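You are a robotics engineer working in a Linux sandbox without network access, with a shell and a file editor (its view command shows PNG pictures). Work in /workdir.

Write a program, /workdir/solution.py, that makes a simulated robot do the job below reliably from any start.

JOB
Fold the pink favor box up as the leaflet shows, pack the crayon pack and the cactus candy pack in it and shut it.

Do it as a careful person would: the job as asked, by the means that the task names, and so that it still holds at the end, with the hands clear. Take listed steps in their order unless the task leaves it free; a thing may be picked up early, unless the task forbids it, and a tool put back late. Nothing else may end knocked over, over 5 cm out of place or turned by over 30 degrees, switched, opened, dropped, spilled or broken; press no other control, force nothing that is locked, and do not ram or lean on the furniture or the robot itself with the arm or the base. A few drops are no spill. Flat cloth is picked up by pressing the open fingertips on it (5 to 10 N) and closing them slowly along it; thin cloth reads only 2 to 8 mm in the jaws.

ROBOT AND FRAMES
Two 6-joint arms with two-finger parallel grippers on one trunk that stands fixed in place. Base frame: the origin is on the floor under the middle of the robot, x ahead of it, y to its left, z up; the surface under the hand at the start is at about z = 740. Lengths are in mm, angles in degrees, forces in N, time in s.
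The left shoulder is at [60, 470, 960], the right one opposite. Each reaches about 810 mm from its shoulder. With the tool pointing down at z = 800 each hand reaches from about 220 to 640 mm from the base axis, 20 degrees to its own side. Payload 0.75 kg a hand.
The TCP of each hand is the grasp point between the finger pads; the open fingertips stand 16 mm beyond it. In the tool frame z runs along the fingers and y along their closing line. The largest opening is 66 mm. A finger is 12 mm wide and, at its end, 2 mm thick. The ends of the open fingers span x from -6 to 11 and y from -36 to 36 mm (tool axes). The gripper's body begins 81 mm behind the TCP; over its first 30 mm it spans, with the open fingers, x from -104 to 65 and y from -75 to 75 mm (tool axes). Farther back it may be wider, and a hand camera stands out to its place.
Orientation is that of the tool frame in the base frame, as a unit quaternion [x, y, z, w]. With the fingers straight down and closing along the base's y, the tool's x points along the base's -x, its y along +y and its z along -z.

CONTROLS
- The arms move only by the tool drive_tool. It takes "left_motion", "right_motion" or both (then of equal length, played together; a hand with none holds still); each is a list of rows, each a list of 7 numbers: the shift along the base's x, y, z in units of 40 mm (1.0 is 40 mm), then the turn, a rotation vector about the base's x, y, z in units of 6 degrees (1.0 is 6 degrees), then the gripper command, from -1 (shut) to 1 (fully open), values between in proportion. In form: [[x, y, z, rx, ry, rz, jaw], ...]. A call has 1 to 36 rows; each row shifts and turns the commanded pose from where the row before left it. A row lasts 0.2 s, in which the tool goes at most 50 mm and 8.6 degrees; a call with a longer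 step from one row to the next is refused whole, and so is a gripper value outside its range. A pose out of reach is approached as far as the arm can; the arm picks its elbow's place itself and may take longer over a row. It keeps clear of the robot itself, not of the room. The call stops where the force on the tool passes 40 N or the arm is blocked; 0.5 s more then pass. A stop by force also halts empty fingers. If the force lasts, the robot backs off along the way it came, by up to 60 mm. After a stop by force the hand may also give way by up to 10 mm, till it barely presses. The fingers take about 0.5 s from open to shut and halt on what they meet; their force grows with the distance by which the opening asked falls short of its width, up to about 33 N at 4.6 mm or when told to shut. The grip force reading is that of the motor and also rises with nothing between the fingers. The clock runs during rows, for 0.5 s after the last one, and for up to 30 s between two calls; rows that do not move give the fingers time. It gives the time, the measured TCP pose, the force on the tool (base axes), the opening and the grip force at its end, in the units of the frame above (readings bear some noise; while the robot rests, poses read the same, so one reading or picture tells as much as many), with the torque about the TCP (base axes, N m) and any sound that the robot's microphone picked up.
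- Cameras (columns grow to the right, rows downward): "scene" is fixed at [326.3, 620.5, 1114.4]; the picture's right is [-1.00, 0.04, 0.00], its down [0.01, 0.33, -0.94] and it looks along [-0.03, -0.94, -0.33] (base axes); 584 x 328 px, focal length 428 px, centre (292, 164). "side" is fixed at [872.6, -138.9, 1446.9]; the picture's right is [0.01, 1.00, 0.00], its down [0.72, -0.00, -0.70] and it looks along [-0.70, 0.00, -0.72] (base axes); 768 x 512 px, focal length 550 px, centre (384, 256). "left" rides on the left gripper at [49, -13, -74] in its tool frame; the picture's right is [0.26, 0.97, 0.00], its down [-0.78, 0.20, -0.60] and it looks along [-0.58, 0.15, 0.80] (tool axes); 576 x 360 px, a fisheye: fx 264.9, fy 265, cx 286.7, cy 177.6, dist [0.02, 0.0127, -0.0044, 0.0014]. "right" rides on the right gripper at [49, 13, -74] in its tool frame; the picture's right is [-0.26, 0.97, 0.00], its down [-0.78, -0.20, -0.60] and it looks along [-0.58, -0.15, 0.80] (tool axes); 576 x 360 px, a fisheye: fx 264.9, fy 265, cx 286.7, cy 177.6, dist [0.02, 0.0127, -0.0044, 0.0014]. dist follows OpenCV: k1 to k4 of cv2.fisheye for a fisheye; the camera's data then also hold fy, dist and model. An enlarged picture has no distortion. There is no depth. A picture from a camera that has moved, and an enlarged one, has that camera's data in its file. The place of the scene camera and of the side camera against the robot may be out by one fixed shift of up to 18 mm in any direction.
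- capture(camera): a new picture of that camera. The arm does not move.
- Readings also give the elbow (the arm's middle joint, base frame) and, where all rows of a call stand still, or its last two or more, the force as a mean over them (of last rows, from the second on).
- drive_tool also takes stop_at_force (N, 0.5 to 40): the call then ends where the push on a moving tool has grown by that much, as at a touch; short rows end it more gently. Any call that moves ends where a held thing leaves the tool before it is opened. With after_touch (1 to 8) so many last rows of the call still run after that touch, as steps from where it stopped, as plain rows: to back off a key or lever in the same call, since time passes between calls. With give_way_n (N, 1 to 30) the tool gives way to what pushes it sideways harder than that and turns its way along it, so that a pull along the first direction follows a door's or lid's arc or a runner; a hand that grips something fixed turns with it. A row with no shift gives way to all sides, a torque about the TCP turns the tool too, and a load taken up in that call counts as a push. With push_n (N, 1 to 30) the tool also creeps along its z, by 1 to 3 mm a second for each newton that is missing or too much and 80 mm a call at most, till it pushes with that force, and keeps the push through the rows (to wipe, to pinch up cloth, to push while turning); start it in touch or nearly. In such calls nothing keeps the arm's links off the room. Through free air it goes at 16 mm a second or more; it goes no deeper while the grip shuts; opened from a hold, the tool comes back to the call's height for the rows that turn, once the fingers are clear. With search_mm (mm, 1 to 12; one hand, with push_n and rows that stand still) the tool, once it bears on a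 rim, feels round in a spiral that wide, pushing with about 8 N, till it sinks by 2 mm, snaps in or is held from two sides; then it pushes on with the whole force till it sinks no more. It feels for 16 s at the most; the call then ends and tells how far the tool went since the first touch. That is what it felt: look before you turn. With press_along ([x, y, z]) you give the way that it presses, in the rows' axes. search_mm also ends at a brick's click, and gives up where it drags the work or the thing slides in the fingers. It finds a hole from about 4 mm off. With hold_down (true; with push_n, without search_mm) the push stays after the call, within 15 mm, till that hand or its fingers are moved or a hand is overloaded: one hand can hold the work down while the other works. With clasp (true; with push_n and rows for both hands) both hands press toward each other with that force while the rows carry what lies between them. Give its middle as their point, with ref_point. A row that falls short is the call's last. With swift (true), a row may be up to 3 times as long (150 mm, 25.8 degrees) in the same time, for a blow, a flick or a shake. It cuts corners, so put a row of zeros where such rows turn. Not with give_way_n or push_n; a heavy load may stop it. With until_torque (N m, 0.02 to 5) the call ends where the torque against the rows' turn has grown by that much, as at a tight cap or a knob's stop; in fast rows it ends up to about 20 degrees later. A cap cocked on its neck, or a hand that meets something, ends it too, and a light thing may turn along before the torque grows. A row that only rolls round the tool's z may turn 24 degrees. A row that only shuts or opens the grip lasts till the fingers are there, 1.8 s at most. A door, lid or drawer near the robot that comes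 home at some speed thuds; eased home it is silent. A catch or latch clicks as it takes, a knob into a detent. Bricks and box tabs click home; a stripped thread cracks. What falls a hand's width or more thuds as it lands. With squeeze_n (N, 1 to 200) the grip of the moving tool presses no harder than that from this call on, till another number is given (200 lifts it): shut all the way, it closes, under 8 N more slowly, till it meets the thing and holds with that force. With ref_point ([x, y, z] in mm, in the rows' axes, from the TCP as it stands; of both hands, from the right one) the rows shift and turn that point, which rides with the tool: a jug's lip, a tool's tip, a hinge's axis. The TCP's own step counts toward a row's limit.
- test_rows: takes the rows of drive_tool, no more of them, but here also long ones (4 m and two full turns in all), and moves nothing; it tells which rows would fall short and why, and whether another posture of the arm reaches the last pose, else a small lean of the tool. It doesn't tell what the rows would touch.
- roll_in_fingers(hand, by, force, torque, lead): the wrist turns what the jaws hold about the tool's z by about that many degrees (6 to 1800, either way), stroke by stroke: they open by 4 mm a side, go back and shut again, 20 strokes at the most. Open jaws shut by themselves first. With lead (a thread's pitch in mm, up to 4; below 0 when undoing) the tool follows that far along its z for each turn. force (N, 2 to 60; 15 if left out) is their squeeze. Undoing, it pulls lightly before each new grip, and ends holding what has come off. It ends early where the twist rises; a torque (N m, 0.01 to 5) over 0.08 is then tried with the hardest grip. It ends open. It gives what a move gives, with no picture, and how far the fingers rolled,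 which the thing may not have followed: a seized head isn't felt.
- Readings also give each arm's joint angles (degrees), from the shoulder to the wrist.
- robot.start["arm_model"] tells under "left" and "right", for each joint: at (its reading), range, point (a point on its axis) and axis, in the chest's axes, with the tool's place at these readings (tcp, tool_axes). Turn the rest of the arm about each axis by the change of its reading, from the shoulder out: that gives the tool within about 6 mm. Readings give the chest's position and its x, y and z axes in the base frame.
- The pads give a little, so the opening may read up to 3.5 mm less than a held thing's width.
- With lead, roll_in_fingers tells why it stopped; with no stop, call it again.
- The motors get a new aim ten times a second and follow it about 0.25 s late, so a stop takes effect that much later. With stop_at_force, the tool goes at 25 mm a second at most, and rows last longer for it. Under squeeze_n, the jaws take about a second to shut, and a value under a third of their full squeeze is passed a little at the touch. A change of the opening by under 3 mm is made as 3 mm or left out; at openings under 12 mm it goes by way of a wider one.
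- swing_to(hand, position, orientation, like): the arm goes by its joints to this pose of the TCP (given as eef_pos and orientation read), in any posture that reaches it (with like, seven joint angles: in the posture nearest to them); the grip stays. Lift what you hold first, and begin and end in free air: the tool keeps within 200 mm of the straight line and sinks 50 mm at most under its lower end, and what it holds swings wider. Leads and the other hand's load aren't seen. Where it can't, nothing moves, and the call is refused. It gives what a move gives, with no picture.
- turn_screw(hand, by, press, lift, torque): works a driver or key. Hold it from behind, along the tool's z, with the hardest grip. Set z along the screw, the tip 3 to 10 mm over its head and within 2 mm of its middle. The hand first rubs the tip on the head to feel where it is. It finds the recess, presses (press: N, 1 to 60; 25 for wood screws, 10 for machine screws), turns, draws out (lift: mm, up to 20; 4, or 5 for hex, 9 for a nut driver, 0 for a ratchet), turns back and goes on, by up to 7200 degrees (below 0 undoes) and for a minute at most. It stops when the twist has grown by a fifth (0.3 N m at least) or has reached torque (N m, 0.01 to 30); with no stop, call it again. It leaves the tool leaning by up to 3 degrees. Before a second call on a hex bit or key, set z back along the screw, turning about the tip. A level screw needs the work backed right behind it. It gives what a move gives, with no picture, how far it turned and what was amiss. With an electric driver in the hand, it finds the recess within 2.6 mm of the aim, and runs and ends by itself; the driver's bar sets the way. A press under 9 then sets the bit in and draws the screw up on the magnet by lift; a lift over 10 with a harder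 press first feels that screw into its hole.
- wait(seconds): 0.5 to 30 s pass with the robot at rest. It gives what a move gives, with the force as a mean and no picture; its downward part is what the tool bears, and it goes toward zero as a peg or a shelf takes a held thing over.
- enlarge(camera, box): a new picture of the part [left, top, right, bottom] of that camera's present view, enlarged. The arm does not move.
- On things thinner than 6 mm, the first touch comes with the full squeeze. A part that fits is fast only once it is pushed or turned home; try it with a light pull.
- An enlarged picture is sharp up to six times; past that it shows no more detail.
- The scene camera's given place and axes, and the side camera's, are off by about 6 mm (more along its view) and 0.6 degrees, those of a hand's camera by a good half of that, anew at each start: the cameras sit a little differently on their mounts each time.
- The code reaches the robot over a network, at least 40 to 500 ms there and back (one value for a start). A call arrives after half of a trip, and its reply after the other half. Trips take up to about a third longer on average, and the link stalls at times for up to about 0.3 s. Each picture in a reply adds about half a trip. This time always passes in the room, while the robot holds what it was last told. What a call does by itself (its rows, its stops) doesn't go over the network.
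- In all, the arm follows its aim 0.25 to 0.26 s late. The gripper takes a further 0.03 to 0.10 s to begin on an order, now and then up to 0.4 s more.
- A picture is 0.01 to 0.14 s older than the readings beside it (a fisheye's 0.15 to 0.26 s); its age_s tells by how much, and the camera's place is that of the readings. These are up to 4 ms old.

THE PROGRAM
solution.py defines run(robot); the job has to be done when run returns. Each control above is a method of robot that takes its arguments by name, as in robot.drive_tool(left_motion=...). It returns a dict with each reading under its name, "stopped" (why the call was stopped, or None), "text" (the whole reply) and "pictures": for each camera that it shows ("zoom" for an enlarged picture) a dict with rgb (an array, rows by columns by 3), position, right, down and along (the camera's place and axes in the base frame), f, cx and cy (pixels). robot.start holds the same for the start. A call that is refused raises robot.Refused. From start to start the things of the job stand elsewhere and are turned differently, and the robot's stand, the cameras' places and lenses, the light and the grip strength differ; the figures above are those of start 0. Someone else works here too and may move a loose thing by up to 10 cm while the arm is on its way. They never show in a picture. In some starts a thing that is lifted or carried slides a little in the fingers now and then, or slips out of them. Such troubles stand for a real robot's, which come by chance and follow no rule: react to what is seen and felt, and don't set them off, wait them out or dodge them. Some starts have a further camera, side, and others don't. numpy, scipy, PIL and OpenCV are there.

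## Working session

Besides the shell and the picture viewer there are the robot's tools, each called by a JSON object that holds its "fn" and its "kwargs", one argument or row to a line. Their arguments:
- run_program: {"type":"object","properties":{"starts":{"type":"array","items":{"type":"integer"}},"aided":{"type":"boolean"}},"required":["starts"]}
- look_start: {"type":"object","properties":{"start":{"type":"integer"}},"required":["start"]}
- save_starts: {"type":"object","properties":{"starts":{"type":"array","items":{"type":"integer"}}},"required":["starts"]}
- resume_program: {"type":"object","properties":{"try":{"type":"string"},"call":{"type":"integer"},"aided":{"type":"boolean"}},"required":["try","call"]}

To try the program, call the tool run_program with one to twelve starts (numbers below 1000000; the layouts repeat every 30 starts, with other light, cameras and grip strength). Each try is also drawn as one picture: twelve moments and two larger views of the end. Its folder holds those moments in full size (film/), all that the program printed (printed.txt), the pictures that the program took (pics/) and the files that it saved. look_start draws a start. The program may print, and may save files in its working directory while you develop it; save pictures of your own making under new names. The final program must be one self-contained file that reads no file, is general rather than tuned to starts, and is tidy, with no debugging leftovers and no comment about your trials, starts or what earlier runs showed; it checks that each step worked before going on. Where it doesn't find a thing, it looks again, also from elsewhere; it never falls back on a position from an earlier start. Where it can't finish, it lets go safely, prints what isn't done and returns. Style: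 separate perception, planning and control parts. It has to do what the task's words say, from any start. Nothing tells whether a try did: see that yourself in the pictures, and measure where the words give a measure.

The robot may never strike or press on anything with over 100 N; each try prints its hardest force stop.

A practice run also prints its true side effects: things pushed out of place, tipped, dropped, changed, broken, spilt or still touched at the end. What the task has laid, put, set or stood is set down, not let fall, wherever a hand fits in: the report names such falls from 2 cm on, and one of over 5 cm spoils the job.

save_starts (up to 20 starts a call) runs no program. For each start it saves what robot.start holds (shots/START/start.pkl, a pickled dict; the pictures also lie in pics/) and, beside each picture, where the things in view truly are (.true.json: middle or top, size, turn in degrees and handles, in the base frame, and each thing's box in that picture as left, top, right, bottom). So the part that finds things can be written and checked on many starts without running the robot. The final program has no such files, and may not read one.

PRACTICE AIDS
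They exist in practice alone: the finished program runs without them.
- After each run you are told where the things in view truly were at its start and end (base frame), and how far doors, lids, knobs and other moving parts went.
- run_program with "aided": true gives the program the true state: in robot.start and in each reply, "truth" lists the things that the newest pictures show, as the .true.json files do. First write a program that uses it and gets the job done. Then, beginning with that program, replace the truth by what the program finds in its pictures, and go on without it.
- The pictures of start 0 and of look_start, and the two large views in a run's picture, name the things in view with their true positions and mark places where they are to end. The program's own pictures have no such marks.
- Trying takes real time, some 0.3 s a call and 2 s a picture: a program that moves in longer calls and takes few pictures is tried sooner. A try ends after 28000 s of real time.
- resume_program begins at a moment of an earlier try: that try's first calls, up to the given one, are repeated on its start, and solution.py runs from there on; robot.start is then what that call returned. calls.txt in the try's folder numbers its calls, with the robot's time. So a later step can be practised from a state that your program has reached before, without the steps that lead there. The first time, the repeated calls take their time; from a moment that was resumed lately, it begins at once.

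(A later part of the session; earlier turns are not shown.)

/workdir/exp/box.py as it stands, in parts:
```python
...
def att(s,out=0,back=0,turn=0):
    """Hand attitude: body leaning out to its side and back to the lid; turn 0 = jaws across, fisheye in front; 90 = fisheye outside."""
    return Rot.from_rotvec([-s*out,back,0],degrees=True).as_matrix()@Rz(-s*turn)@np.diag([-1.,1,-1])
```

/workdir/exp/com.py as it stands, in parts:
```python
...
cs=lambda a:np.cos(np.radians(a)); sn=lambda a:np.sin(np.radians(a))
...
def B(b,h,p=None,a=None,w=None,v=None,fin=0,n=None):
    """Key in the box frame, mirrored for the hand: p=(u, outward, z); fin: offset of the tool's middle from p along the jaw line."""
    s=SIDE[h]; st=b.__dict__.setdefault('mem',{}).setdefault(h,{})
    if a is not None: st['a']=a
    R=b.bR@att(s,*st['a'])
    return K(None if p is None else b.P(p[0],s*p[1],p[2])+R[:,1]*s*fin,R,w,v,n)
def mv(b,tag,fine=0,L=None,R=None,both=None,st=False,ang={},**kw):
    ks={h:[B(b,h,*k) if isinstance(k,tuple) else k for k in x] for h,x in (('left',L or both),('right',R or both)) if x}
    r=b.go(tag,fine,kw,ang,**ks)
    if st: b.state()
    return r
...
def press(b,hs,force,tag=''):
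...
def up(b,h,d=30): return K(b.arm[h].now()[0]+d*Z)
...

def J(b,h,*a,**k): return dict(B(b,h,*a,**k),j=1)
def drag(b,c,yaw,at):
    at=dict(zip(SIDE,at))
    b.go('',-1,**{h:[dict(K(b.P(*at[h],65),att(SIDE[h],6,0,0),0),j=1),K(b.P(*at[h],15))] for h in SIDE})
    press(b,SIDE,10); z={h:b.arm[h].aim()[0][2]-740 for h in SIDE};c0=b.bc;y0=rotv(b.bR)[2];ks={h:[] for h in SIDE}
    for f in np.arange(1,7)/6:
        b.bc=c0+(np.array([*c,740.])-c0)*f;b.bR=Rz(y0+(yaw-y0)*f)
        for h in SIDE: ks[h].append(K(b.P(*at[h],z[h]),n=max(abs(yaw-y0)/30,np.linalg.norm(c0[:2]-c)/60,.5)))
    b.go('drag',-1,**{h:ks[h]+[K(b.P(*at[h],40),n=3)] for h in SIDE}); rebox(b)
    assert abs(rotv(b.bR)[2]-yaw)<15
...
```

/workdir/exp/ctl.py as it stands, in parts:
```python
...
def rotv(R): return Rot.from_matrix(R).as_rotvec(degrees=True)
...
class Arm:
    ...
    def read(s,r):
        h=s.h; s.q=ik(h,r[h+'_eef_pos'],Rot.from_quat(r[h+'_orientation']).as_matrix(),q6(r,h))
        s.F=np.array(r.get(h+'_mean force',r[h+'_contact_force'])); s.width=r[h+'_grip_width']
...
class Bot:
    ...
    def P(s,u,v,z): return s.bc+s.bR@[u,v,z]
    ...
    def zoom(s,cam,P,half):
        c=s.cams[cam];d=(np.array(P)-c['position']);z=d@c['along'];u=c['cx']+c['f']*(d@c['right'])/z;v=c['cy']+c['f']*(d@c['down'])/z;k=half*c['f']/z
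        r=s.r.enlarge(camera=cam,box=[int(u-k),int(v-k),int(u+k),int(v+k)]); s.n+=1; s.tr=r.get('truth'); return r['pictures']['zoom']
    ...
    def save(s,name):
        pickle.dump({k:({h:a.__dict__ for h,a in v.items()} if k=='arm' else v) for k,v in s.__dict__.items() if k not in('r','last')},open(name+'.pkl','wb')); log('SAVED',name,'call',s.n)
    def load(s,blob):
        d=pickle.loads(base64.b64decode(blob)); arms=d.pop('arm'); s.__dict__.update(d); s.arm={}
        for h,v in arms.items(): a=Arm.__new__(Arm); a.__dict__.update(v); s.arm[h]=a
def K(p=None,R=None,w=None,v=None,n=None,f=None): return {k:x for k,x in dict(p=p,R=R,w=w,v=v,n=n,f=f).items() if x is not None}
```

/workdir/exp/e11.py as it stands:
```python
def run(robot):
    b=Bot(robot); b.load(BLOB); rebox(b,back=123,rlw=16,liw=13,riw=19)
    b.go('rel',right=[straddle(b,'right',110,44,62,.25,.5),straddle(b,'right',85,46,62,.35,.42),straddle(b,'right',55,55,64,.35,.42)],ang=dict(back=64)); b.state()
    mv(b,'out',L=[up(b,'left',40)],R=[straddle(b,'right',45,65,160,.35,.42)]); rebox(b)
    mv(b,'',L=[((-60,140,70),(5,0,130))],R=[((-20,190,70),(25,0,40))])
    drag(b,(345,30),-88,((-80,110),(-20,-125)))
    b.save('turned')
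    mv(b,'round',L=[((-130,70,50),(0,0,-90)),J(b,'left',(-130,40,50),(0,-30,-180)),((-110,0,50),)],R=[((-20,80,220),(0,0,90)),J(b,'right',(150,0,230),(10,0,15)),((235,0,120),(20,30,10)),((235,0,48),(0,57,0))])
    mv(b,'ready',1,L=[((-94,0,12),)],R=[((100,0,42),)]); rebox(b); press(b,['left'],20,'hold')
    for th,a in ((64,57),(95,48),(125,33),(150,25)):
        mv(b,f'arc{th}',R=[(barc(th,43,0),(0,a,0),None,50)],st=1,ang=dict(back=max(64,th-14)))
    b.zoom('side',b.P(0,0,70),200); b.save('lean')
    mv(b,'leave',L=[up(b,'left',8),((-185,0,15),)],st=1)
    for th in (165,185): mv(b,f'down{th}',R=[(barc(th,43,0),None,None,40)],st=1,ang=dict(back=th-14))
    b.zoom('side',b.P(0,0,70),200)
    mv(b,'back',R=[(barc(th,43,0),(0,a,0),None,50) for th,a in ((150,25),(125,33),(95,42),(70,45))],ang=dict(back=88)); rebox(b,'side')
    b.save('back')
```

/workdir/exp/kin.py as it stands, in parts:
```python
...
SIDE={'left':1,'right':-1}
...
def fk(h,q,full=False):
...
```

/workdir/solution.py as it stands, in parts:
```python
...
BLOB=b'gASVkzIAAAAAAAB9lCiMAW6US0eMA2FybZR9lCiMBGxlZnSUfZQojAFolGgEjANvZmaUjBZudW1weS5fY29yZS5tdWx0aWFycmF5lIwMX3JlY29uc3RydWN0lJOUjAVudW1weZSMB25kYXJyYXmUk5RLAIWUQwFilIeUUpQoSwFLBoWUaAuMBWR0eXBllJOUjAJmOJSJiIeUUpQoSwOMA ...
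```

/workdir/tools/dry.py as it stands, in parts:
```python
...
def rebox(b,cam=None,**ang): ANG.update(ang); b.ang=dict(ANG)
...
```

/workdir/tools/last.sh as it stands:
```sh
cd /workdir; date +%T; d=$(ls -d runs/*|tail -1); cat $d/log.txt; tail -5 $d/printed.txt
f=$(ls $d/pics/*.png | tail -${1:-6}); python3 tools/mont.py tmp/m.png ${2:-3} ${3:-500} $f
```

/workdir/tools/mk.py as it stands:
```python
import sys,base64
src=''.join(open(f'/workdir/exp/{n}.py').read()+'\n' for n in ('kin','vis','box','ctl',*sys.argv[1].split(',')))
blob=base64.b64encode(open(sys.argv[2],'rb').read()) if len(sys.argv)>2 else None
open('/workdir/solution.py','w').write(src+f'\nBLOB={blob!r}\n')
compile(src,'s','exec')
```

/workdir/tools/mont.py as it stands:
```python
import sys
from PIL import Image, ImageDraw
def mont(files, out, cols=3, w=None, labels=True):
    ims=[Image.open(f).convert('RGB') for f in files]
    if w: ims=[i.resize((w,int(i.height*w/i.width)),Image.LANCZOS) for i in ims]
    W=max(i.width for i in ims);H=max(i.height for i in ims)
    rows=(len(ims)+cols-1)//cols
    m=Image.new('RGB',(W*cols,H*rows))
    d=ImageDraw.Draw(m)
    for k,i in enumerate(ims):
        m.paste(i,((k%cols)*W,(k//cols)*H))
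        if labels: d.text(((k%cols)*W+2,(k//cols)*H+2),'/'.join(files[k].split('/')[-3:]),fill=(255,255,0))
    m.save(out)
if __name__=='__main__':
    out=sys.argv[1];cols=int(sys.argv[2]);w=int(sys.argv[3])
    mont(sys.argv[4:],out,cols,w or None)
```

{"fn": "resume_program", "kwargs": {
  "try": "020_start19",
  "call": 71,
  "aided": true
}}

```text
start 19: the program ran to its end; ended at 159 s after 9 calls; force stops 0; side effects: favor box right side is still touched; picture: runs/024_start19/film.png
truly, at the start (base frame, mm): pink favor box middle [346.0, -62.0, 741.0], turned -110.0 degrees; crayon pack middle [344.0, 274.0, 749.0], turned 87.0 degrees; pink favor box inside top [349.0, -63.0, 743.0], turned -110.0 degrees; cactus candy pack middle [588.0, -273.0, 750.0], turned 172.0 degrees; pink favor box left inner wall middle [408.0, 104.0, 741.0], turned to 0.0 degrees (shut 90.0, open 0.0); pink favor box left wall top middle [397.0, 76.0, 741.0], turned to 0.0 degrees (shut 90.0, open 0.0); pink favor box left outer wall middle [386.0, 47.0, 741.0], turned to -0.0 degrees (shut 90.0, open 0.0); pink favor box left front ear middle [307.0, 70.0, 741.0], turned to -0.0 degrees (shut 90.0, open 0.0); pink favor box left back ear middle [462.0, 12.0, 741.0], turned to 0.0 degrees (shut 90.0, open 0.0); pink favor box right outer wall middle [305.0, -170.0, 741.0], turned to -0.0 degrees (shut 90.0, open 0.0); pink favor box right wall top middle [294.0, -199.0, 741.0], turned to 0.0 degrees (shut 90.0, open 0.0); pink favor box right back ear middle [385.0, -194.0, 741.0], turned to 0.0 degrees (shut 90.0, open 0.0); pink favor box right inner wall middle [284.0, -228.0, 741.0], turned to 0.0 degrees (shut 90.0, open 0.0); pink favor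 box right front ear middle [230.0, -136.0, 741.0], turned to -0.0 degrees (shut 90.0, open 0.0); pink favor box back wall middle [425.0, -91.0, 741.0], turned to -0.0 degrees (shut 90.0, open 0.0); pink favor box front wall middle [267.0, -32.0, 741.0], turned to 0.0 degrees (shut 90.0, open 0.0)
truly, at the end (base frame, mm): pink favor box middle [295.0, 12.0, 742.0], turned -100.0 degrees; crayon pack middle [344.0, 274.0, 749.0], turned 87.0 degrees; pink favor box inside top [299.0, 11.0, 743.0], turned -100.0 degrees; cactus candy pack middle [588.0, -273.0, 750.0], turned 172.0 degrees; pink favor box left wall top middle [321.0, 156.0, 742.0], turned to 2.2 degrees (shut 90.0, open 0.0); pink favor box left outer wall middle [316.0, 126.0, 742.0], turned to 0.0 degrees (shut 90.0, open 0.0); pink favor box right outer wall middle [275.0, -102.0, 741.0], turned to -0.0 degrees (shut 90.0, open 0.0); pink favor box right wall top middle [269.0, -133.0, 742.0], turned to 0.2 degrees (shut 90.0, open 0.0); pink favor box left inner wall middle [327.0, 185.0, 749.0], turned to 13.4 degrees (shut 90.0, open 0.0); pink favor box right inner wall middle [264.0, -161.0, 750.0], turned to 18.7 degrees (shut 90.0, open 0.0); pink favor box right front ear middle [194.0, -81.0, 742.0], turned to 0.0 degrees (shut 90.0, open 0.0); pink favor box left back ear middle [385.0, 107.0, 763.0], turned to 0.0 degrees (shut 90.0, open 0.0); pink favor box right back ear middle [346.0, -109.0, 763.0], turned to 0.2 degrees (shut 90.0, open 0.0); pink favor box left front ear middle [233.0, 135.0, 742.0], turned to 0.0 degrees (shut 90.0, open 0.0); pink favor box left lid wing middle [430.0, 86.0, 833.0], turned to 0.1 degrees (shut 90.0, open 0.0); pink favor box front wall middle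 [213.0, 27.0, 742.0], turned to 0.0 degrees (shut 90.0, open 0.0)
truly, parts that move: pink favor box left inner wall turns from 90 (shut) to 0 (open) degrees: 0 at the start, 0 to 13.4 on the way, 13.4 at the end; pink favor box left wall top turns from 90 (shut) to 0 (open) degrees: 0 at the start, 0 to 2.2 on the way, 2.2 at the end; pink favor box left outer wall turns from 90 (shut) to 0 (open) degrees: -0 at the start, -0 to 0.1 on the way, 0 at the end; pink favor box left front ear turns from 90 (shut) to 0 (open) degrees: -0 at the start, -0 to -0 on the way, 0 at the end; pink favor box left back ear turns from 90 (shut) to 0 (open) degrees: 0 at the start, 0 to 0 on the way, 0 at the end; pink favor box right outer wall turns from 90 (shut) to 0 (open) degrees: -0 at the start, -0 to 0.1 on the way, -0 at the end; pink favor box right wall top turns from 90 (shut) to 0 (open) degrees: 0 at the start, -0.4 to 0.2 on the way, 0.2 at the end; pink favor box right back ear turns from 90 (shut) to 0 (open) degrees: 0 at the start, 0 to 0.2 on the way, 0.2 at the end
```

```bash
sh /workdir/tools/last.sh 3 3 500
```

```text
13:36:12
     312,-23,741,0,0 bw=123 l=-1 riw=19 rlw=17
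#72 rel r 61,-66,63 e -1,-0,-2 F -9,-4,5 w 65.5
     311,-24,741,0,0 bw=59 l=-1 riw=19 rlw=17
#73 out l -97,-31,33 e 0,2,-4 F 2,-3,-4 w 64.7
#73 out r 80,-156,69 e 0,2,0 F 8,4,-8 w 65.5
     311,-23,742,-1,0 bw=59 l=-1 riw=19 rlw=17
  !! drag {'right hand out of reach, approached as far as the arm can': "row 8 (row 8: the arm would meet the robot's body; short by 13.0 mm and 0.0 degrees)"}
```

View /workdir/tmp/m.png

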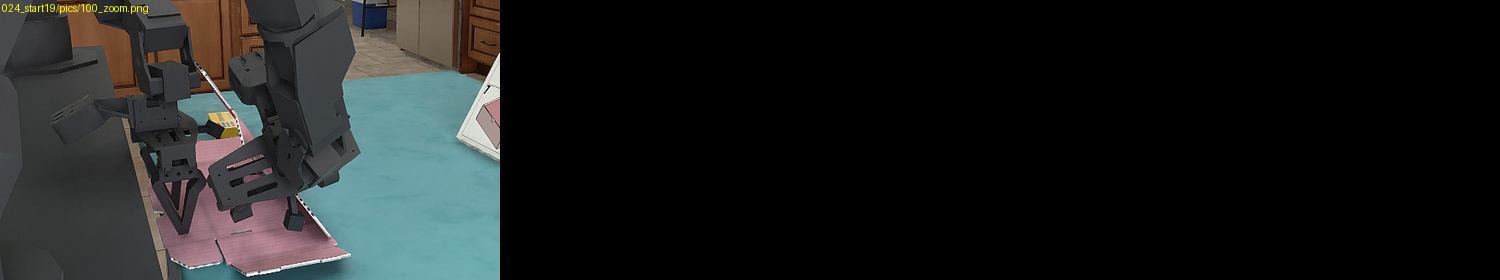

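```bash
cd /workdir; cat > tmp/a.py <<'E'
exec(open('/workdir/tools/geo.py').read())
import pickle
for r in ('023','024'):
  D=pickle.load(open(f'/workdir/runs/{r}_start19/data.pkl','rb'))
  for h,m,tag,q,qc,F,T in D[6:18]:
    p,R=fk(h,q);pc,_=fk(h,qc);print(r,tag,h[0],int(m),p+16*R[:,2],p-pc,F)
E
python3 tmp/a.py; ls runs/024_start19/film; python3 tools/mont.py tmp/m.png 3 520 $(ls runs/024_start19/film/*.png | tail -6)
```

```text
023 turn l 1 [267. 128. 816.] [-3.  3. -4.] [ 3. -6. -4.]
023 turn r 1 [ 299. -169.  812.] [-3. -3.  4.] [-5. -7.  1.]
023 free l 1 [269.  58. 772.] [0. 3. 7.] [-2.  4.  4.]
023 free r 1 [306. -66. 771.] [-0. -1.  7.] [1. 2. 4.]
023  l 1 [271.  52. 748.] [-1.  0.  9.] [-1.  2.  8.]
023  r 1 [304. -66. 744.] [-1.  0.  9.] [-2. -3. 12.]
023  l 1 [271.  52. 748.] [-1.  0. 11.] [-2.  3. 10.]
023  r 1 [305. -66. 744.] [-1.  0. 11.] [-4. -5. 13.]
023 drag l 1 [416.  74. 785.] [ -7.   4. -19.] [ 5. -5. -6.]
023 drag r 1 [288.  36. 778.] [ -3. -11. -23.] [-2. -2. -7.]
023 round l 1 [303. 140. 794.] [55. 55.  6.] [ 6. -6. -6.]
023 round r 1 [315.  -3. 954.] [-159.  123.  161.] [ 3.  5. -2.]
024  l 1 [233.  89. 763.] [1. 1. 9.] [ 1. -2.  4.]
024  r 1 [ 289. -143.  761.] [-1. -1.  7.] [-0. -0.  4.]
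024  l 1 [231.  91. 746.] [-2.  4. 10.] [-4.  8.  5.]
024  r 1 [ 289. -144.  745.] [-2. -1.  8.] [-0.  0.  9.]
024  l 1 [231.  91. 746.] [-1.  4. 13.] [-4.  7.  5.]
024  r 1 [ 289. -144.  745.] [-2. -1. 10.] [-1. -1. 13.]
024  l 1 [231.  91. 746.] [-1.  4. 14.] [-3.  7.  4.]
024  r 0 [ 290. -144.  745.] [-2. -1. 10.] [-1. -2. 14.]
024  l 1 [231.  90. 746.] [-1.  4. 17.] [-3.  6.  4.]
024  r 0 [ 290. -144.  745.] [-2. -1. 10.] [-1. -1. 13.]
024 drag l 1 [331. 135. 748.] [-129.   27.  -55.] [-7.  6.  3.]
024 drag r 1 [244. -93. 745.] [  23. -154.  -56.] [ -1. -11.  10.]
00_136s.png
01_136s.png
02_146s.png
03_146s.png
04_146s.png
05_146s.png
06_154s.png
07_154s.png
08_154s.png
09_154s.png
10_159s.png
11_159s.png
```

View /workdir/tmp/m.png

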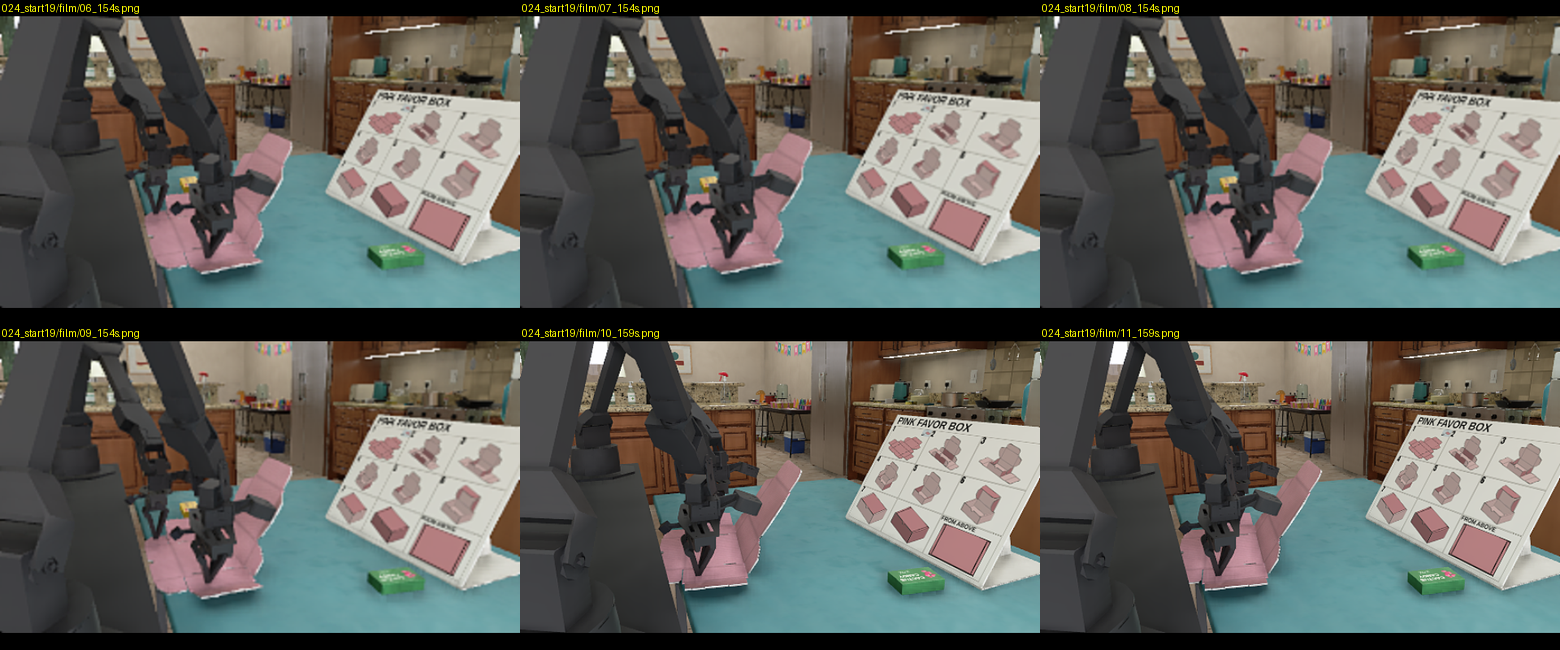

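```bash
cd /workdir
python3 - <<'E'
import re
p='/workdir/exp/com.py';s=open(p).read()
s=s.replace("def J(b,h,*a,**k): return dict(B(b,h,*a,**k),j=1)\n","")
s=s.replace("if isinstance(k,tuple) else k for","if isinstance(k,tuple) else dict(B(b,h,*k),j=1) if isinstance(k,list) else k for")
s=s.replace("    at=dict(zip(SIDE,at))\n","    at=dict(zip(SIDE,at));A=lambda h:att(SIDE[h],6,np.clip((290-b.P(*at[h],0)[0])/4,0,20),0)\n").replace("att(SIDE[h],6,0,0),0)","A(h),0)").replace("K(b.P(*at[h],z[h]),n=","K(b.P(*at[h],z[h]),A(h),n=")
open(p,'w').write(s)
p='/workdir/exp/e11.py';s=open(p).read()
s=s.replace("J(b,'left',(-130,40,50),(0,-30,-180))","[(-130,40,50),(0,-30,-180),66]").replace("J(b,'right',(150,0,230),(10,0,15))","[(150,0,230),(10,0,15),66]").replace("(345,30),-88","(355,30),-88").replace("(-20,80,220)","(-20,110,220)").replace("((235,0,120),(20,30,10))","((225,0,160),(-5,10,15)),((235,0,120),(-5,35,10))")
open(p,'w').write(s)
E
python3 tools/mk.py com,e11 runs/020_start19/lean.pkl; python3 tools/dry.py | cut -c1-170|tail -n +3
```

```text
 l:60,18,114,5,43,-75 r:36,8,135,46,26,-45 l.fing/plate=6
press r:53,28,115,8,30,45 r.d405/rlw=7
arc64 r:38,38,113,104,40,33 r.eye/lid=-1 r.eye/tuck=1 r.fing/lid=0
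arc95 r:43,35,107,88,30,54 r.eye/lid=1 r.eye/tuck=3 r.fing/lid=-1 r.fing/back=0
arc125 r:49,37,95,47,28,99 r.fing/lid=-1 r.fing/back=0
arc150 r:52,41,86,28,33,119 r.fing/lid=-1
```

{"fn": "resume_program", "kwargs": {
  "try": "020_start19",
  "call": 71,
  "aided": true
}}

```text
start 19: the program crashed; ended at 159 s after 7 calls; force stops 0; side effects: none; picture: runs/025_start19/film.png
truly, at the start (base frame, mm): pink favor box middle [346.0, -62.0, 741.0], turned -110.0 degrees; crayon pack middle [344.0, 274.0, 749.0], turned 87.0 degrees; pink favor box inside top [349.0, -63.0, 743.0], turned -110.0 degrees; cactus candy pack middle [588.0, -273.0, 750.0], turned 172.0 degrees; pink favor box left inner wall middle [408.0, 104.0, 741.0], turned to 0.0 degrees (shut 90.0, open 0.0); pink favor box left wall top middle [397.0, 76.0, 741.0], turned to 0.0 degrees (shut 90.0, open 0.0); pink favor box left outer wall middle [386.0, 47.0, 741.0], turned to -0.0 degrees (shut 90.0, open 0.0); pink favor box left front ear middle [307.0, 70.0, 741.0], turned to -0.0 degrees (shut 90.0, open 0.0); pink favor box left back ear middle [462.0, 12.0, 741.0], turned to 0.0 degrees (shut 90.0, open 0.0); pink favor box right outer wall middle [305.0, -170.0, 741.0], turned to -0.0 degrees (shut 90.0, open 0.0); pink favor box right wall top middle [294.0, -199.0, 741.0], turned to 0.0 degrees (shut 90.0, open 0.0); pink favor box right back ear middle [385.0, -194.0, 741.0], turned to 0.0 degrees (shut 90.0, open 0.0); pink favor box right inner wall middle [284.0, -228.0, 741.0], turned to 0.0 degrees (shut 90.0, open 0.0); pink favor box right front ear middle [230.0, -136.0, 741.0], turned to -0.0 degrees (shut 90.0, open 0.0); pink favor box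 back wall middle [425.0, -91.0, 741.0], turned to -0.0 degrees (shut 90.0, open 0.0); pink favor box front wall middle [267.0, -32.0, 741.0], turned to 0.0 degrees (shut 90.0, open 0.0)
truly, at the end (base frame, mm): pink favor box middle [354.0, 50.0, 742.0], turned -149.0 degrees; crayon pack middle [344.0, 274.0, 749.0], turned 87.0 degrees; pink favor box inside top [356.0, 47.0, 743.0], turned -149.0 degrees; cactus candy pack middle [588.0, -273.0, 750.0], turned 172.0 degrees; pink favor box left outer wall middle [453.0, 110.0, 741.0], turned to -0.0 degrees (shut 90.0, open 0.0); pink favor box left wall top middle [480.0, 126.0, 742.0], turned to 2.2 degrees (shut 90.0, open 0.0); pink favor box right front ear middle [218.0, 64.0, 742.0], turned to 0.0 degrees (shut 90.0, open 0.0); pink favor box left inner wall middle [505.0, 141.0, 749.0], turned to 13.4 degrees (shut 90.0, open 0.0); pink favor box right outer wall middle [255.0, -10.0, 741.0], turned to -0.0 degrees (shut 90.0, open 0.0); pink favor box left back ear middle [486.0, 45.0, 762.0], turned to 0.0 degrees (shut 90.0, open 0.0); pink favor box right wall top middle [229.0, -26.0, 742.0], turned to 0.2 degrees (shut 90.0, open 0.0); pink favor box right inner wall middle [204.0, -41.0, 750.0], turned to 18.7 degrees (shut 90.0, open 0.0); pink favor box left front ear middle [405.0, 178.0, 742.0], turned to 0.0 degrees (shut 90.0, open 0.0); pink favor box front wall middle [311.0, 122.0, 742.0], turned to 0.0 degrees (shut 90.0, open 0.0); pink favor box right back ear middle [298.0, -68.0, 762.0], turned to 0.2 degrees (shut 90.0, open 0.0); pink favor box left lid wing middle [501.0, -6.0, 830.0], turned to 0.1 degrees (shut 90.0, open 0.0)
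truly, parts that move: pink favor box left inner wall turns from 90 (shut) to 0 (open) degrees: 0 at the start, 0 to 13.4 on the way, 13.4 at the end; pink favor box left wall top turns from 90 (shut) to 0 (open) degrees: 0 at the start, 0 to 2.2 on the way, 2.2 at the end; pink favor box left outer wall turns from 90 (shut) to 0 (open) degrees: -0 at the start, -0 to 0.1 on the way, -0 at the end; pink favor box left front ear turns from 90 (shut) to 0 (open) degrees: -0 at the start, -0 to -0 on the way, 0 at the end; pink favor box left back ear turns from 90 (shut) to 0 (open) degrees: 0 at the start, 0 to 0 on the way, 0 at the end; pink favor box right outer wall turns from 90 (shut) to 0 (open) degrees: -0 at the start, -0 to 0.1 on the way, -0 at the end; pink favor box right wall top turns from 90 (shut) to 0 (open) degrees: 0 at the start, -0.4 to 0.2 on the way, 0.2 at the end; pink favor box right back ear turns from 90 (shut) to 0 (open) degrees: 0 at the start, 0 to 0.2 on the way, 0.2 at the end
Traceback (most recent call last):
  File "solution.py", line 282, in run
    drag(b,(355,30),-88,((-80,110),(-20,-125)))
    ~~~~^^^^^^^^^^^^^^^^^^^^^^^^^^^^^^^^^^^^^^^
  File "solution.py", line 274, in drag
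    assert abs(rotv(b.bR)[2]-yaw)<15
           ^^^^^^^^^^^^^^^^^^^^^^^^^
AssertionError
```

```bash
sh /workdir/tools/last.sh 3 3 500 | tail -n +8
```

```text
#78 drag l -80,111,36 e -0,1,-4 F 4,5,-6 w 0.0
#78 drag r -19,-123,35 e 1,2,-5 F -4,2,-6 w 0.0
     354,50,742,-59,0 liw=13 lwt=2 riw=19
    ~~~~^^^^^^^^^^^^^^^^^^^^^^^^^^^^^^^^^^^^^^^
  File "solution.py", line 274, in drag
    assert abs(rotv(b.bR)[2]-yaw)<15
           ^^^^^^^^^^^^^^^^^^^^^^^^^
AssertionError
```

View /workdir/tmp/m.png

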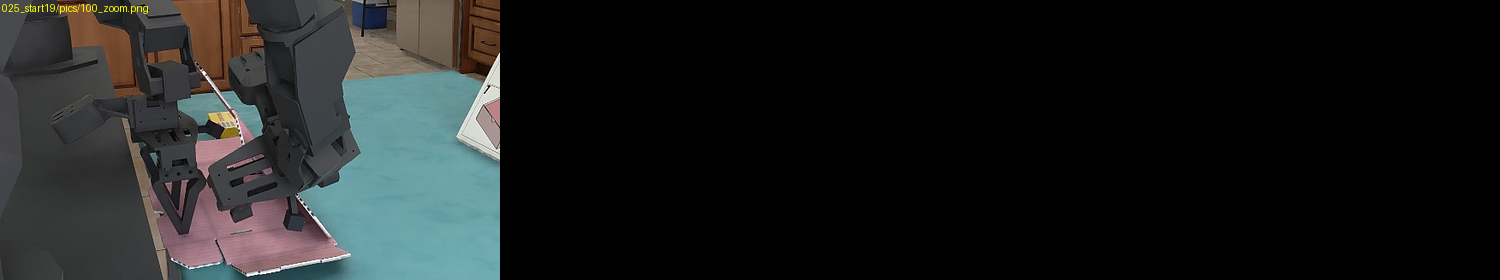

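```bash
cd /workdir; python3 - <<'E'
p='/workdir/exp/com.py';s=open(p).read()
s=s.replace("def drag(b,c,yaw,at):","def drag(b,c,yaw,at,n=3):").replace("    assert abs(rotv(b.bR)[2]-yaw)<15\n","    if abs(rotv(b.bR)[2]-yaw)>8 and n: drag(b,c,yaw,at.values(),n-1)\n").replace("press(b,SIDE,10); z","press(b,SIDE,13,'dp'); z")
open(p,'w').write(s)
E
python3 tools/mk.py com,e11 runs/020_start19/lean.pkl
```

```text
(no output)
```

{"fn": "resume_program", "kwargs": {
  "try": "020_start19",
  "call": 71,
  "aided": true
}}

```text
start 19: the program ran to its end; ended at 196 s after 27 calls; force stops 0; side effects: none; picture: runs/026_start19/film.png
truly, at the start (base frame, mm): pink favor box middle [346.0, -62.0, 741.0], turned -110.0 degrees; crayon pack middle [344.0, 274.0, 749.0], turned 87.0 degrees; pink favor box inside top [349.0, -63.0, 743.0], turned -110.0 degrees; cactus candy pack middle [588.0, -273.0, 750.0], turned 172.0 degrees; pink favor box left inner wall middle [408.0, 104.0, 741.0], turned to 0.0 degrees (shut 90.0, open 0.0); pink favor box left wall top middle [397.0, 76.0, 741.0], turned to 0.0 degrees (shut 90.0, open 0.0); pink favor box left outer wall middle [386.0, 47.0, 741.0], turned to -0.0 degrees (shut 90.0, open 0.0); pink favor box left front ear middle [307.0, 70.0, 741.0], turned to -0.0 degrees (shut 90.0, open 0.0); pink favor box left back ear middle [462.0, 12.0, 741.0], turned to 0.0 degrees (shut 90.0, open 0.0); pink favor box right outer wall middle [305.0, -170.0, 741.0], turned to -0.0 degrees (shut 90.0, open 0.0); pink favor box right wall top middle [294.0, -199.0, 741.0], turned to 0.0 degrees (shut 90.0, open 0.0); pink favor box right back ear middle [385.0, -194.0, 741.0], turned to 0.0 degrees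 (shut 90.0, open 0.0); pink favor box right inner wall middle [284.0, -228.0, 741.0], turned to 0.0 degrees (shut 90.0, open 0.0); pink favor box right front ear middle [230.0, -136.0, 741.0], turned to -0.0 degrees (shut 90.0, open 0.0); pink favor box back wall middle [425.0, -91.0, 741.0], turned to -0.0 degrees (shut 90.0, open 0.0); pink favor box front wall middle [267.0, -32.0, 741.0], turned to 0.0 degrees (shut 90.0, open 0.0)
truly, at the end (base frame, mm): pink favor box middle [366.0, 65.0, 741.0], turned -173.0 degrees; crayon pack middle [344.0, 274.0, 749.0], turned 87.0 degrees; pink favor box inside top [366.0, 61.0, 743.0], turned -173.0 degrees; cactus candy pack middle [588.0, -273.0, 750.0], turned 172.0 degrees; pink favor box back wall middle [373.0, 6.0, 769.0], turned to 82.4 degrees (shut 90.0, open 0.0); pink favor box lid middle [375.0, -5.0, 851.0], turned to 0.4 degrees (shut 90.0, open 0.0); pink favor box front wall middle [356.0, 148.0, 742.0], turned to 0.1 degrees (shut 90.0, open 0.0); pink favor box right lid wing middle [279.0, -11.0, 852.0], turned to 16.5 degrees (shut 90.0, open 0.0); pink favor box right back ear middle [265.0, -11.0, 767.0], turned to -7.0 degrees (shut 90.0, open 0.0); pink favor box left lid wing middle [471.0, 7.0, 852.0], turned to 0.1 degrees (shut 90.0, open 0.0); pink favor box left back ear middle [482.0, 16.0, 767.0], turned to -7.0 degrees (shut 90.0, open 0.0); pink favor box tuck flap middle [376.0, -15.0, 929.0], turned to -0.0 degrees (shut 90.0, open 0.0); pink favor box right front ear middle [247.0, 134.0, 742.0], turned to 0.0 degrees (shut 90.0, open 0.0); pink favor box left front ear middle [465.0, 161.0, 742.0], turned to 0.1 degrees (shut 90.0, open 0.0); pink favor box right outer wall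 middle [251.0, 51.0, 742.0], turned to 0.0 degrees (shut 90.0, open 0.0); pink favor box left outer wall middle [481.0, 80.0, 742.0], turned to 0.0 degrees (shut 90.0, open 0.0)
truly, parts that move: pink favor box left inner wall turns from 90 (shut) to 0 (open) degrees: 0 at the start, 0 to 13.4 on the way, 13.4 at the end; pink favor box left wall top turns from 90 (shut) to 0 (open) degrees: 0 at the start, 0 to 2.2 on the way, 2.2 at the end; pink favor box left outer wall turns from 90 (shut) to 0 (open) degrees: -0 at the start, -0 to 0.3 on the way, 0 at the end; pink favor box left front ear turns from 90 (shut) to 0 (open) degrees: -0 at the start, -0 to 0.1 on the way, 0.1 at the end; pink favor box left back ear turns from 90 (shut) to 0 (open) degrees: 0 at the start, -19.9 to 0 on the way, -7 at the end; pink favor box right outer wall turns from 90 (shut) to 0 (open) degrees: -0 at the start, -0 to 0.4 on the way, 0 at the end; pink favor box right wall top turns from 90 (shut) to 0 (open) degrees: 0 at the start, -0.4 to 0.2 on the way, 0.2 at the end; pink favor box right back ear turns from 90 (shut) to 0 (open) degrees: 0 at the start, -19.9 to 0.2 on the way, -7 at the end
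```

```bash
sh /workdir/tools/last.sh 3 3 500 | tail -n +8
```

```text
#76 dp l -81,112,-1 e -1,2,3 F -3,5,12 w 0.0
#76 dp r -20,-124,0 e -0,1,3 F -2,-3,13 w 0.0
#77 dp l -81,112,-1 e -1,1,5 F -5,9,17 w 0.0
#77 dp r -20,-124,0 e -0,1,4 F -3,-6,18 w 0.0
#78 drag l -82,109,34 e -2,-1,-6 F 0,0,-6 w 0.0
#78 drag r -19,-123,36 e 1,2,-4 F -3,3,-5 w 0.0
     355,44,742,-64,0 liw=13 lwt=2 riw=19
#80 dp l -84,108,-3 e -4,-2,2 F -10,-5,7 w 0.0
#80 dp r -19,-126,0 e 1,-1,7 F 11,-13,16 w 0.0
#81 dp l -82,110,-3 e -2,-0,7 F -13,-6,15 w 0.0
#82 drag l -81,107,34 e -1,-3,-6 F -1,-0,-7 w 0.0
#82 drag r -19,-126,36 e 1,-1,-4 F -5,3,-5 w 0.0
     363,37,742,-83,0 liw=13 lwt=2 riw=19 rlw=16
SAVED turned call 82
#83 round l -110,1,52 e 0,1,2 F 5,7,-6 w 64.7
#83 round r 233,2,48 e -2,2,-0 F -1,1,4 w 65.8
#85 ready (2.8) l -91,2,12 e 3,2,-0 F -5,-5,5 w 64.7
#85 ready (2.8) r 99,1,37 e -1,1,-5 F 4,-7,5 w 65.8
     362,40,742,-83,0 bw=59 rlw=16
#86 hold l -86,4,1 e 5,4,9 F -8,-4,16 w 65.0
#87 hold l -85,5,0 e 6,4,11 F -11,-8,20 w 65.2
#88 arc64 r 81,1,33 e 2,1,-5 F 6,-7,4 w 65.8
     365,37,742,-82,1 bw=67 fw=1 rlw=16
#89 arc95 r 61,2,39 e 4,2,-5 F 4,-1,-6 w 65.8
     365,37,745,-82,3 bw=92 fw=3 rlw=16
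#90 arc125 r 40,3,36 e 5,3,-3 F 11,-9,4 w 65.8
     366,36,742,-82,0 bw=124 rlw=16
#91 arc150 r 30,4,27 e 9,4,1 F 20,-15,11 w 66.1
     366,37,741,-82,0 bw=140 lbe=-6 l=-2 rbe=-6 rlw=16
SAVED lean call 92
#93 leave l -183,2,17 e 2,2,2 F 6,6,-7 w 64.7
     366,46,741,-83,0 bw=138 lbe=-6 lwt=2 rbe=-6 rlw=16
#94 down165 r 17,5,26 e 1,5,9 F 10,-7,12 w 66.1
     367,51,741,-83,0 bw=142 lbe=-10 lwt=2 rbe=-10 rlw=16
#95 down185 r 9,8,23 e -4,8,21 F 13,-9,20 w 66.1
     369,57,741,-83,0 bw=146 lbe=-19 lwt=2 rbe=-19 rlw=16
#97 back r 73,2,42 e -2,2,1 F -7,9,-6 w 65.8
     366,65,741,-83,0 bw=82 lbe=-7 rbe=-7 rlw=16
SAVED back call 98
```

View /workdir/tmp/m.png

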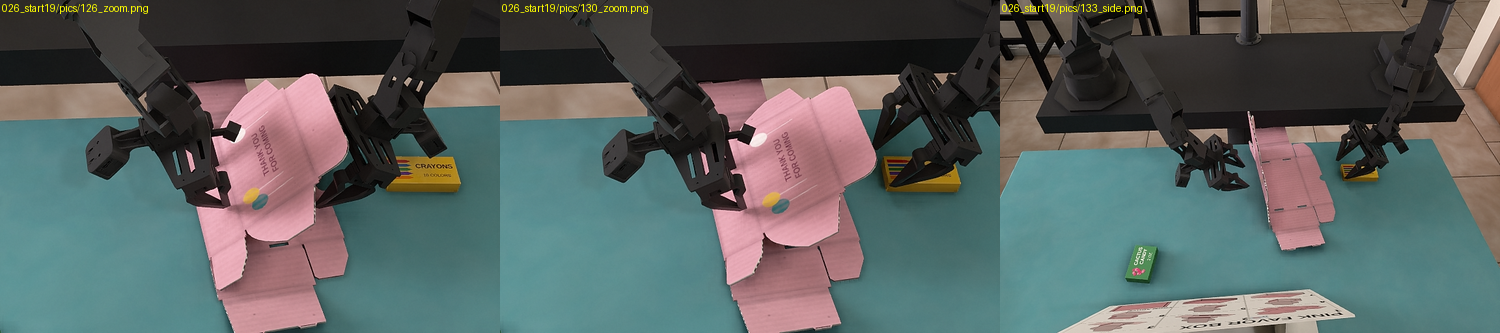

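```bash
cd /workdir
cat > exp/e13.py <<'E'
def run(robot):
    b=Bot(robot); b.load(BLOB); rebox(b,back=82,rlw=16,liw=13,riw=19)
    mv(b,'ready',1,L=[((-160,0,35),(0,-33,-180)),((-88,0,12),)],R=[((80,0,36),)]); press(b,['left'],20,'hold')
    def rear(f): return ((-56.5+118*cs(f)-36*sn(f),0,1.4+118*sn(f)+36*cs(f)),(0,45-f*.5,0),None,60)
    mv(b,'lift',R=[rear(f) for f in (0,10,20,30)],st=1)
    mv(b,'lift',R=[rear(f) for f in (40,52)],st=1); b.zoom('side',b.P(0,0,90),220)
    mv(b,'lower',R=[rear(f) for f in (40,30,20,10)]+[((85,0,40),(0,45,0))],st=1)
    mv(b,'off',-1,L=[up(b,'left',25),((-135,0,30),)]); rebox(b,front=20)
    mv(b,'ready',1,L=[((-128,0,5),(0,-30,-180))],R=[((70,0,9),(0,42,0))]); rebox(b)
    def path(th): return (-56.5-54.2*cs(th)+3-7,0,1.4+54.2*sn(th)-11.6-4) if th<75 else (-56.5-42*cs(th)-7-1.4*sn(th),0,1.4+42*sn(th)-4)
    for ths in ((22,35,50),(65,80,100),(120,140),(160,175)):
        mv(b,f'arc{ths[-1]}',L=[(path(th),None,None,50) for th in ths],st=1,ang=dict(front=min(146,ths[-1]-10)))
    b.zoom('side',b.P(0,0,70),200)
    mv(b,'back',-1,L=[(path(th),None,None,60) for th in (150,125,100,70)],R=[((95,0,30),)],ang=dict(front=82)); rebox(b,'side')
    b.save('front')
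E
python3 tools/mk.py com,e13 runs/026_start19/back.pkl; python3 tools/dry.py | cut -c1-170
```

```text
lift r:51,40,76,31,43,115 r.rail/tuck=-1 r.eye/lid=-1 r.wrist/tuck=-1 r.rail/lid=-0 r.eye/tuck=-0
lift r:57,51,47,15,65,134 r.rail/tuck=-1 r.rail/lid=-1 r.wrist/tuck=-1 r.fing/lid=-1 r.rail/rlw=6
lower r:42,39,97,73,34,66 r.rail/tuck=-1 r.wrist/tuck=-1 r.eye/tuck=-0 r.eye/lid=-0 r.rail/lid=-0
arc100 l:40,25,116,56,24,86 l.fing/front=0
arc140 l:42,30,112,55,23,89 l.fing/front=0
arc175 l:43,34,109,59,21,85 l.fing/front=-1
back l:37,24,120,59,24,80 r:42,39,98,68,33,69 l.fing/front=-1
```

{"fn": "resume_program", "kwargs": {
  "try": "026_start19",
  "call": 98,
  "aided": true
}}

```text
start 19: the program ran to its end; ended at 224 s after 17 calls; force stops 0; side effects: none; picture: runs/027_start19/film.png
truly, at the start (base frame, mm): pink favor box middle [346.0, -62.0, 741.0], turned -110.0 degrees; crayon pack middle [344.0, 274.0, 749.0], turned 87.0 degrees; pink favor box inside top [349.0, -63.0, 743.0], turned -110.0 degrees; cactus candy pack middle [588.0, -273.0, 750.0], turned 172.0 degrees; pink favor box left inner wall middle [408.0, 104.0, 741.0], turned to 0.0 degrees (shut 90.0, open 0.0); pink favor box left wall top middle [397.0, 76.0, 741.0], turned to 0.0 degrees (shut 90.0, open 0.0); pink favor box left outer wall middle [386.0, 47.0, 741.0], turned to -0.0 degrees (shut 90.0, open 0.0); pink favor box left front ear middle [307.0, 70.0, 741.0], turned to -0.0 degrees (shut 90.0, open 0.0); pink favor box left back ear middle [462.0, 12.0, 741.0], turned to 0.0 degrees (shut 90.0, open 0.0); pink favor box right outer wall middle [305.0, -170.0, 741.0], turned to -0.0 degrees (shut 90.0, open 0.0); pink favor box right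 wall top middle [294.0, -199.0, 741.0], turned to 0.0 degrees (shut 90.0, open 0.0); pink favor box right back ear middle [385.0, -194.0, 741.0], turned to 0.0 degrees (shut 90.0, open 0.0); pink favor box right inner wall middle [284.0, -228.0, 741.0], turned to 0.0 degrees (shut 90.0, open 0.0); pink favor box right front ear middle [230.0, -136.0, 741.0], turned to -0.0 degrees (shut 90.0, open 0.0); pink favor box back wall middle [425.0, -91.0, 741.0], turned to -0.0 degrees (shut 90.0, open 0.0); pink favor box front wall middle [267.0, -32.0, 741.0], turned to 0.0 degrees (shut 90.0, open 0.0)
truly, at the end (base frame, mm): pink favor box middle [370.0, 62.0, 741.0], turned -173.0 degrees; crayon pack middle [344.0, 274.0, 749.0], turned 87.0 degrees; pink favor box inside top [371.0, 58.0, 743.0], turned -173.0 degrees; cactus candy pack middle [588.0, -273.0, 750.0], turned 172.0 degrees; pink favor box back wall middle [378.0, 3.0, 769.0], turned to 82.3 degrees (shut 90.0, open 0.0); pink favor box front wall middle [359.0, 145.0, 742.0], turned to 0.0 degrees (shut 90.0, open 0.0); pink favor box lid middle [379.0, -7.0, 851.0], turned to 1.2 degrees (shut 90.0, open 0.0); pink favor box left back ear middle [487.0, 14.0, 767.0], turned to -6.9 degrees (shut 90.0, open 0.0); pink favor box left front ear middle [468.0, 158.0, 742.0], turned to 0.1 degrees (shut 90.0, open 0.0); pink favor box left lid wing middle [475.0, 5.0, 852.0], turned to 0.1 degrees (shut 90.0, open 0.0); pink favor box right back ear middle [270.0, -14.0, 767.0], turned to -7.0 degrees (shut 90.0, open 0.0); pink favor box right front ear middle [251.0, 130.0, 742.0], turned to 0.0 degrees (shut 90.0, open 0.0); pink favor box right lid wing middle [283.0, -14.0, 852.0], turned to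 16.5 degrees (shut 90.0, open 0.0); pink favor box tuck flap middle [380.0, -16.0, 929.0], turned to -0.0 degrees (shut 90.0, open 0.0); pink favor box left outer wall middle [485.0, 77.0, 742.0], turned to 0.2 degrees (shut 90.0, open 0.0); pink favor box right outer wall middle [255.0, 47.0, 742.0], turned to 0.3 degrees (shut 90.0, open 0.0)
truly, parts that move: pink favor box left inner wall turns from 90 (shut) to 0 (open) degrees: 0 at the start, 0 to 13.4 on the way, 13.4 at the end; pink favor box left wall top turns from 90 (shut) to 0 (open) degrees: 0 at the start, 0 to 2.2 on the way, 2.2 at the end; pink favor box left outer wall turns from 90 (shut) to 0 (open) degrees: -0 at the start, -0 to 0.3 on the way, 0.2 at the end; pink favor box left front ear turns from 90 (shut) to 0 (open) degrees: -0 at the start, -0 to 0.1 on the way, 0.1 at the end; pink favor box left back ear turns from 90 (shut) to 0 (open) degrees: 0 at the start, -19.9 to 0 on the way, -6.9 at the end; pink favor box right outer wall turns from 90 (shut) to 0 (open) degrees: -0 at the start, -0 to 0.4 on the way, 0.3 at the end; pink favor box right wall top turns from 90 (shut) to 0 (open) degrees: 0 at the start, -0.4 to 0.2 on the way, 0.2 at the end; pink favor box right back ear turns from 90 (shut) to 0 (open) degrees: 0 at the start, -19.9 to 0.2 on the way, -7 at the end
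```

```bash
sh /workdir/tools/last.sh 3 3 450
```

```text
13:46:48
     366,65,741,-83,0 bw=82 lbe=-7 rbe=-7 rlw=16
#100 ready (4.5) l -87,1,10 e 1,1,-2 F -3,-4,4 w 64.7
#100 ready (4.5) r 82,1,32 e 2,1,-4 F 7,-8,4 w 65.8
#101 hold l -84,3,1 e 4,3,8 F -7,-7,18 w 65.2
#102 lift r 31,3,87 e 3,3,-5 F 11,-11,1 w 65.8
     370,62,743,-83,1 bw=112 fw=1 lbe=-7 l=1 rbe=-7 rlw=16
#103 lift r -10,4,114 e 2,4,-3 F 17,-14,-2 w 65.8
     370,62,745,-83,3 bw=121 fw=3 lbe=-7 l=2 rbe=-7 rlw=16
#105 lower r 83,2,38 e -2,2,-2 F -3,2,2 w 65.8
     370,61,742,-83,0 bw=82 lbe=-7 l=1 rbe=-7 rlw=16
#106 off l -135,2,32 e 0,2,2 F 5,6,-6 w 64.7
     370,62,742,-83,0 bw=82 lbe=-7 l=1 rbe=-7 rlw=16
#108 ready (3.5) l -129,1,2 e -1,2,-3 F -5,-6,4 w 64.7
#108 ready (3.5) r 71,2,6 e 1,2,-3 F 7,-8,5 w 65.8
     370,62,742,-83,0 bw=82 lbe=-7 lwt=2 l=1 rbe=-7 rlw=16
#109 arc50 l -96,2,26 e -0,2,-1 F -1,-1,-7 w 64.7
     370,62,742,-83,0 bw=82 lbe=-7 lwt=2 l=1 rbe=-7 rlw=16
#110 arc100 l -59,2,38 e -1,2,-1 F -7,-6,3 w 64.7
     370,62,742,-83,0 bw=82 lbe=-7 lwt=2 l=1 rbe=-7 rlw=16
#111 arc140 l -34,1,24 e -2,1,-1 F -7,-4,4 w 64.7
     370,62,742,-83,0 bw=82 lbe=-7 lwt=2 l=1 rbe=-7 rlw=16
#112 arc175 l -23,1,0 e -1,1,-1 F -6,-4,6 w 64.7
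     370,62,742,-83,0 bw=82 lbe=-7 lwt=2 l=1 rbe=-7 rlw=16
#114 back l -79,3,37 e 0,3,-0 F 8,5,-6 w 64.7
#114 back r 93,4,28 e -2,4,-2 F -7,8,-7 w 65.8
     370,62,741,-83,0 bw=82 lbe=-7 l=1 rbe=-7 rlw=16
SAVED front call 115
```

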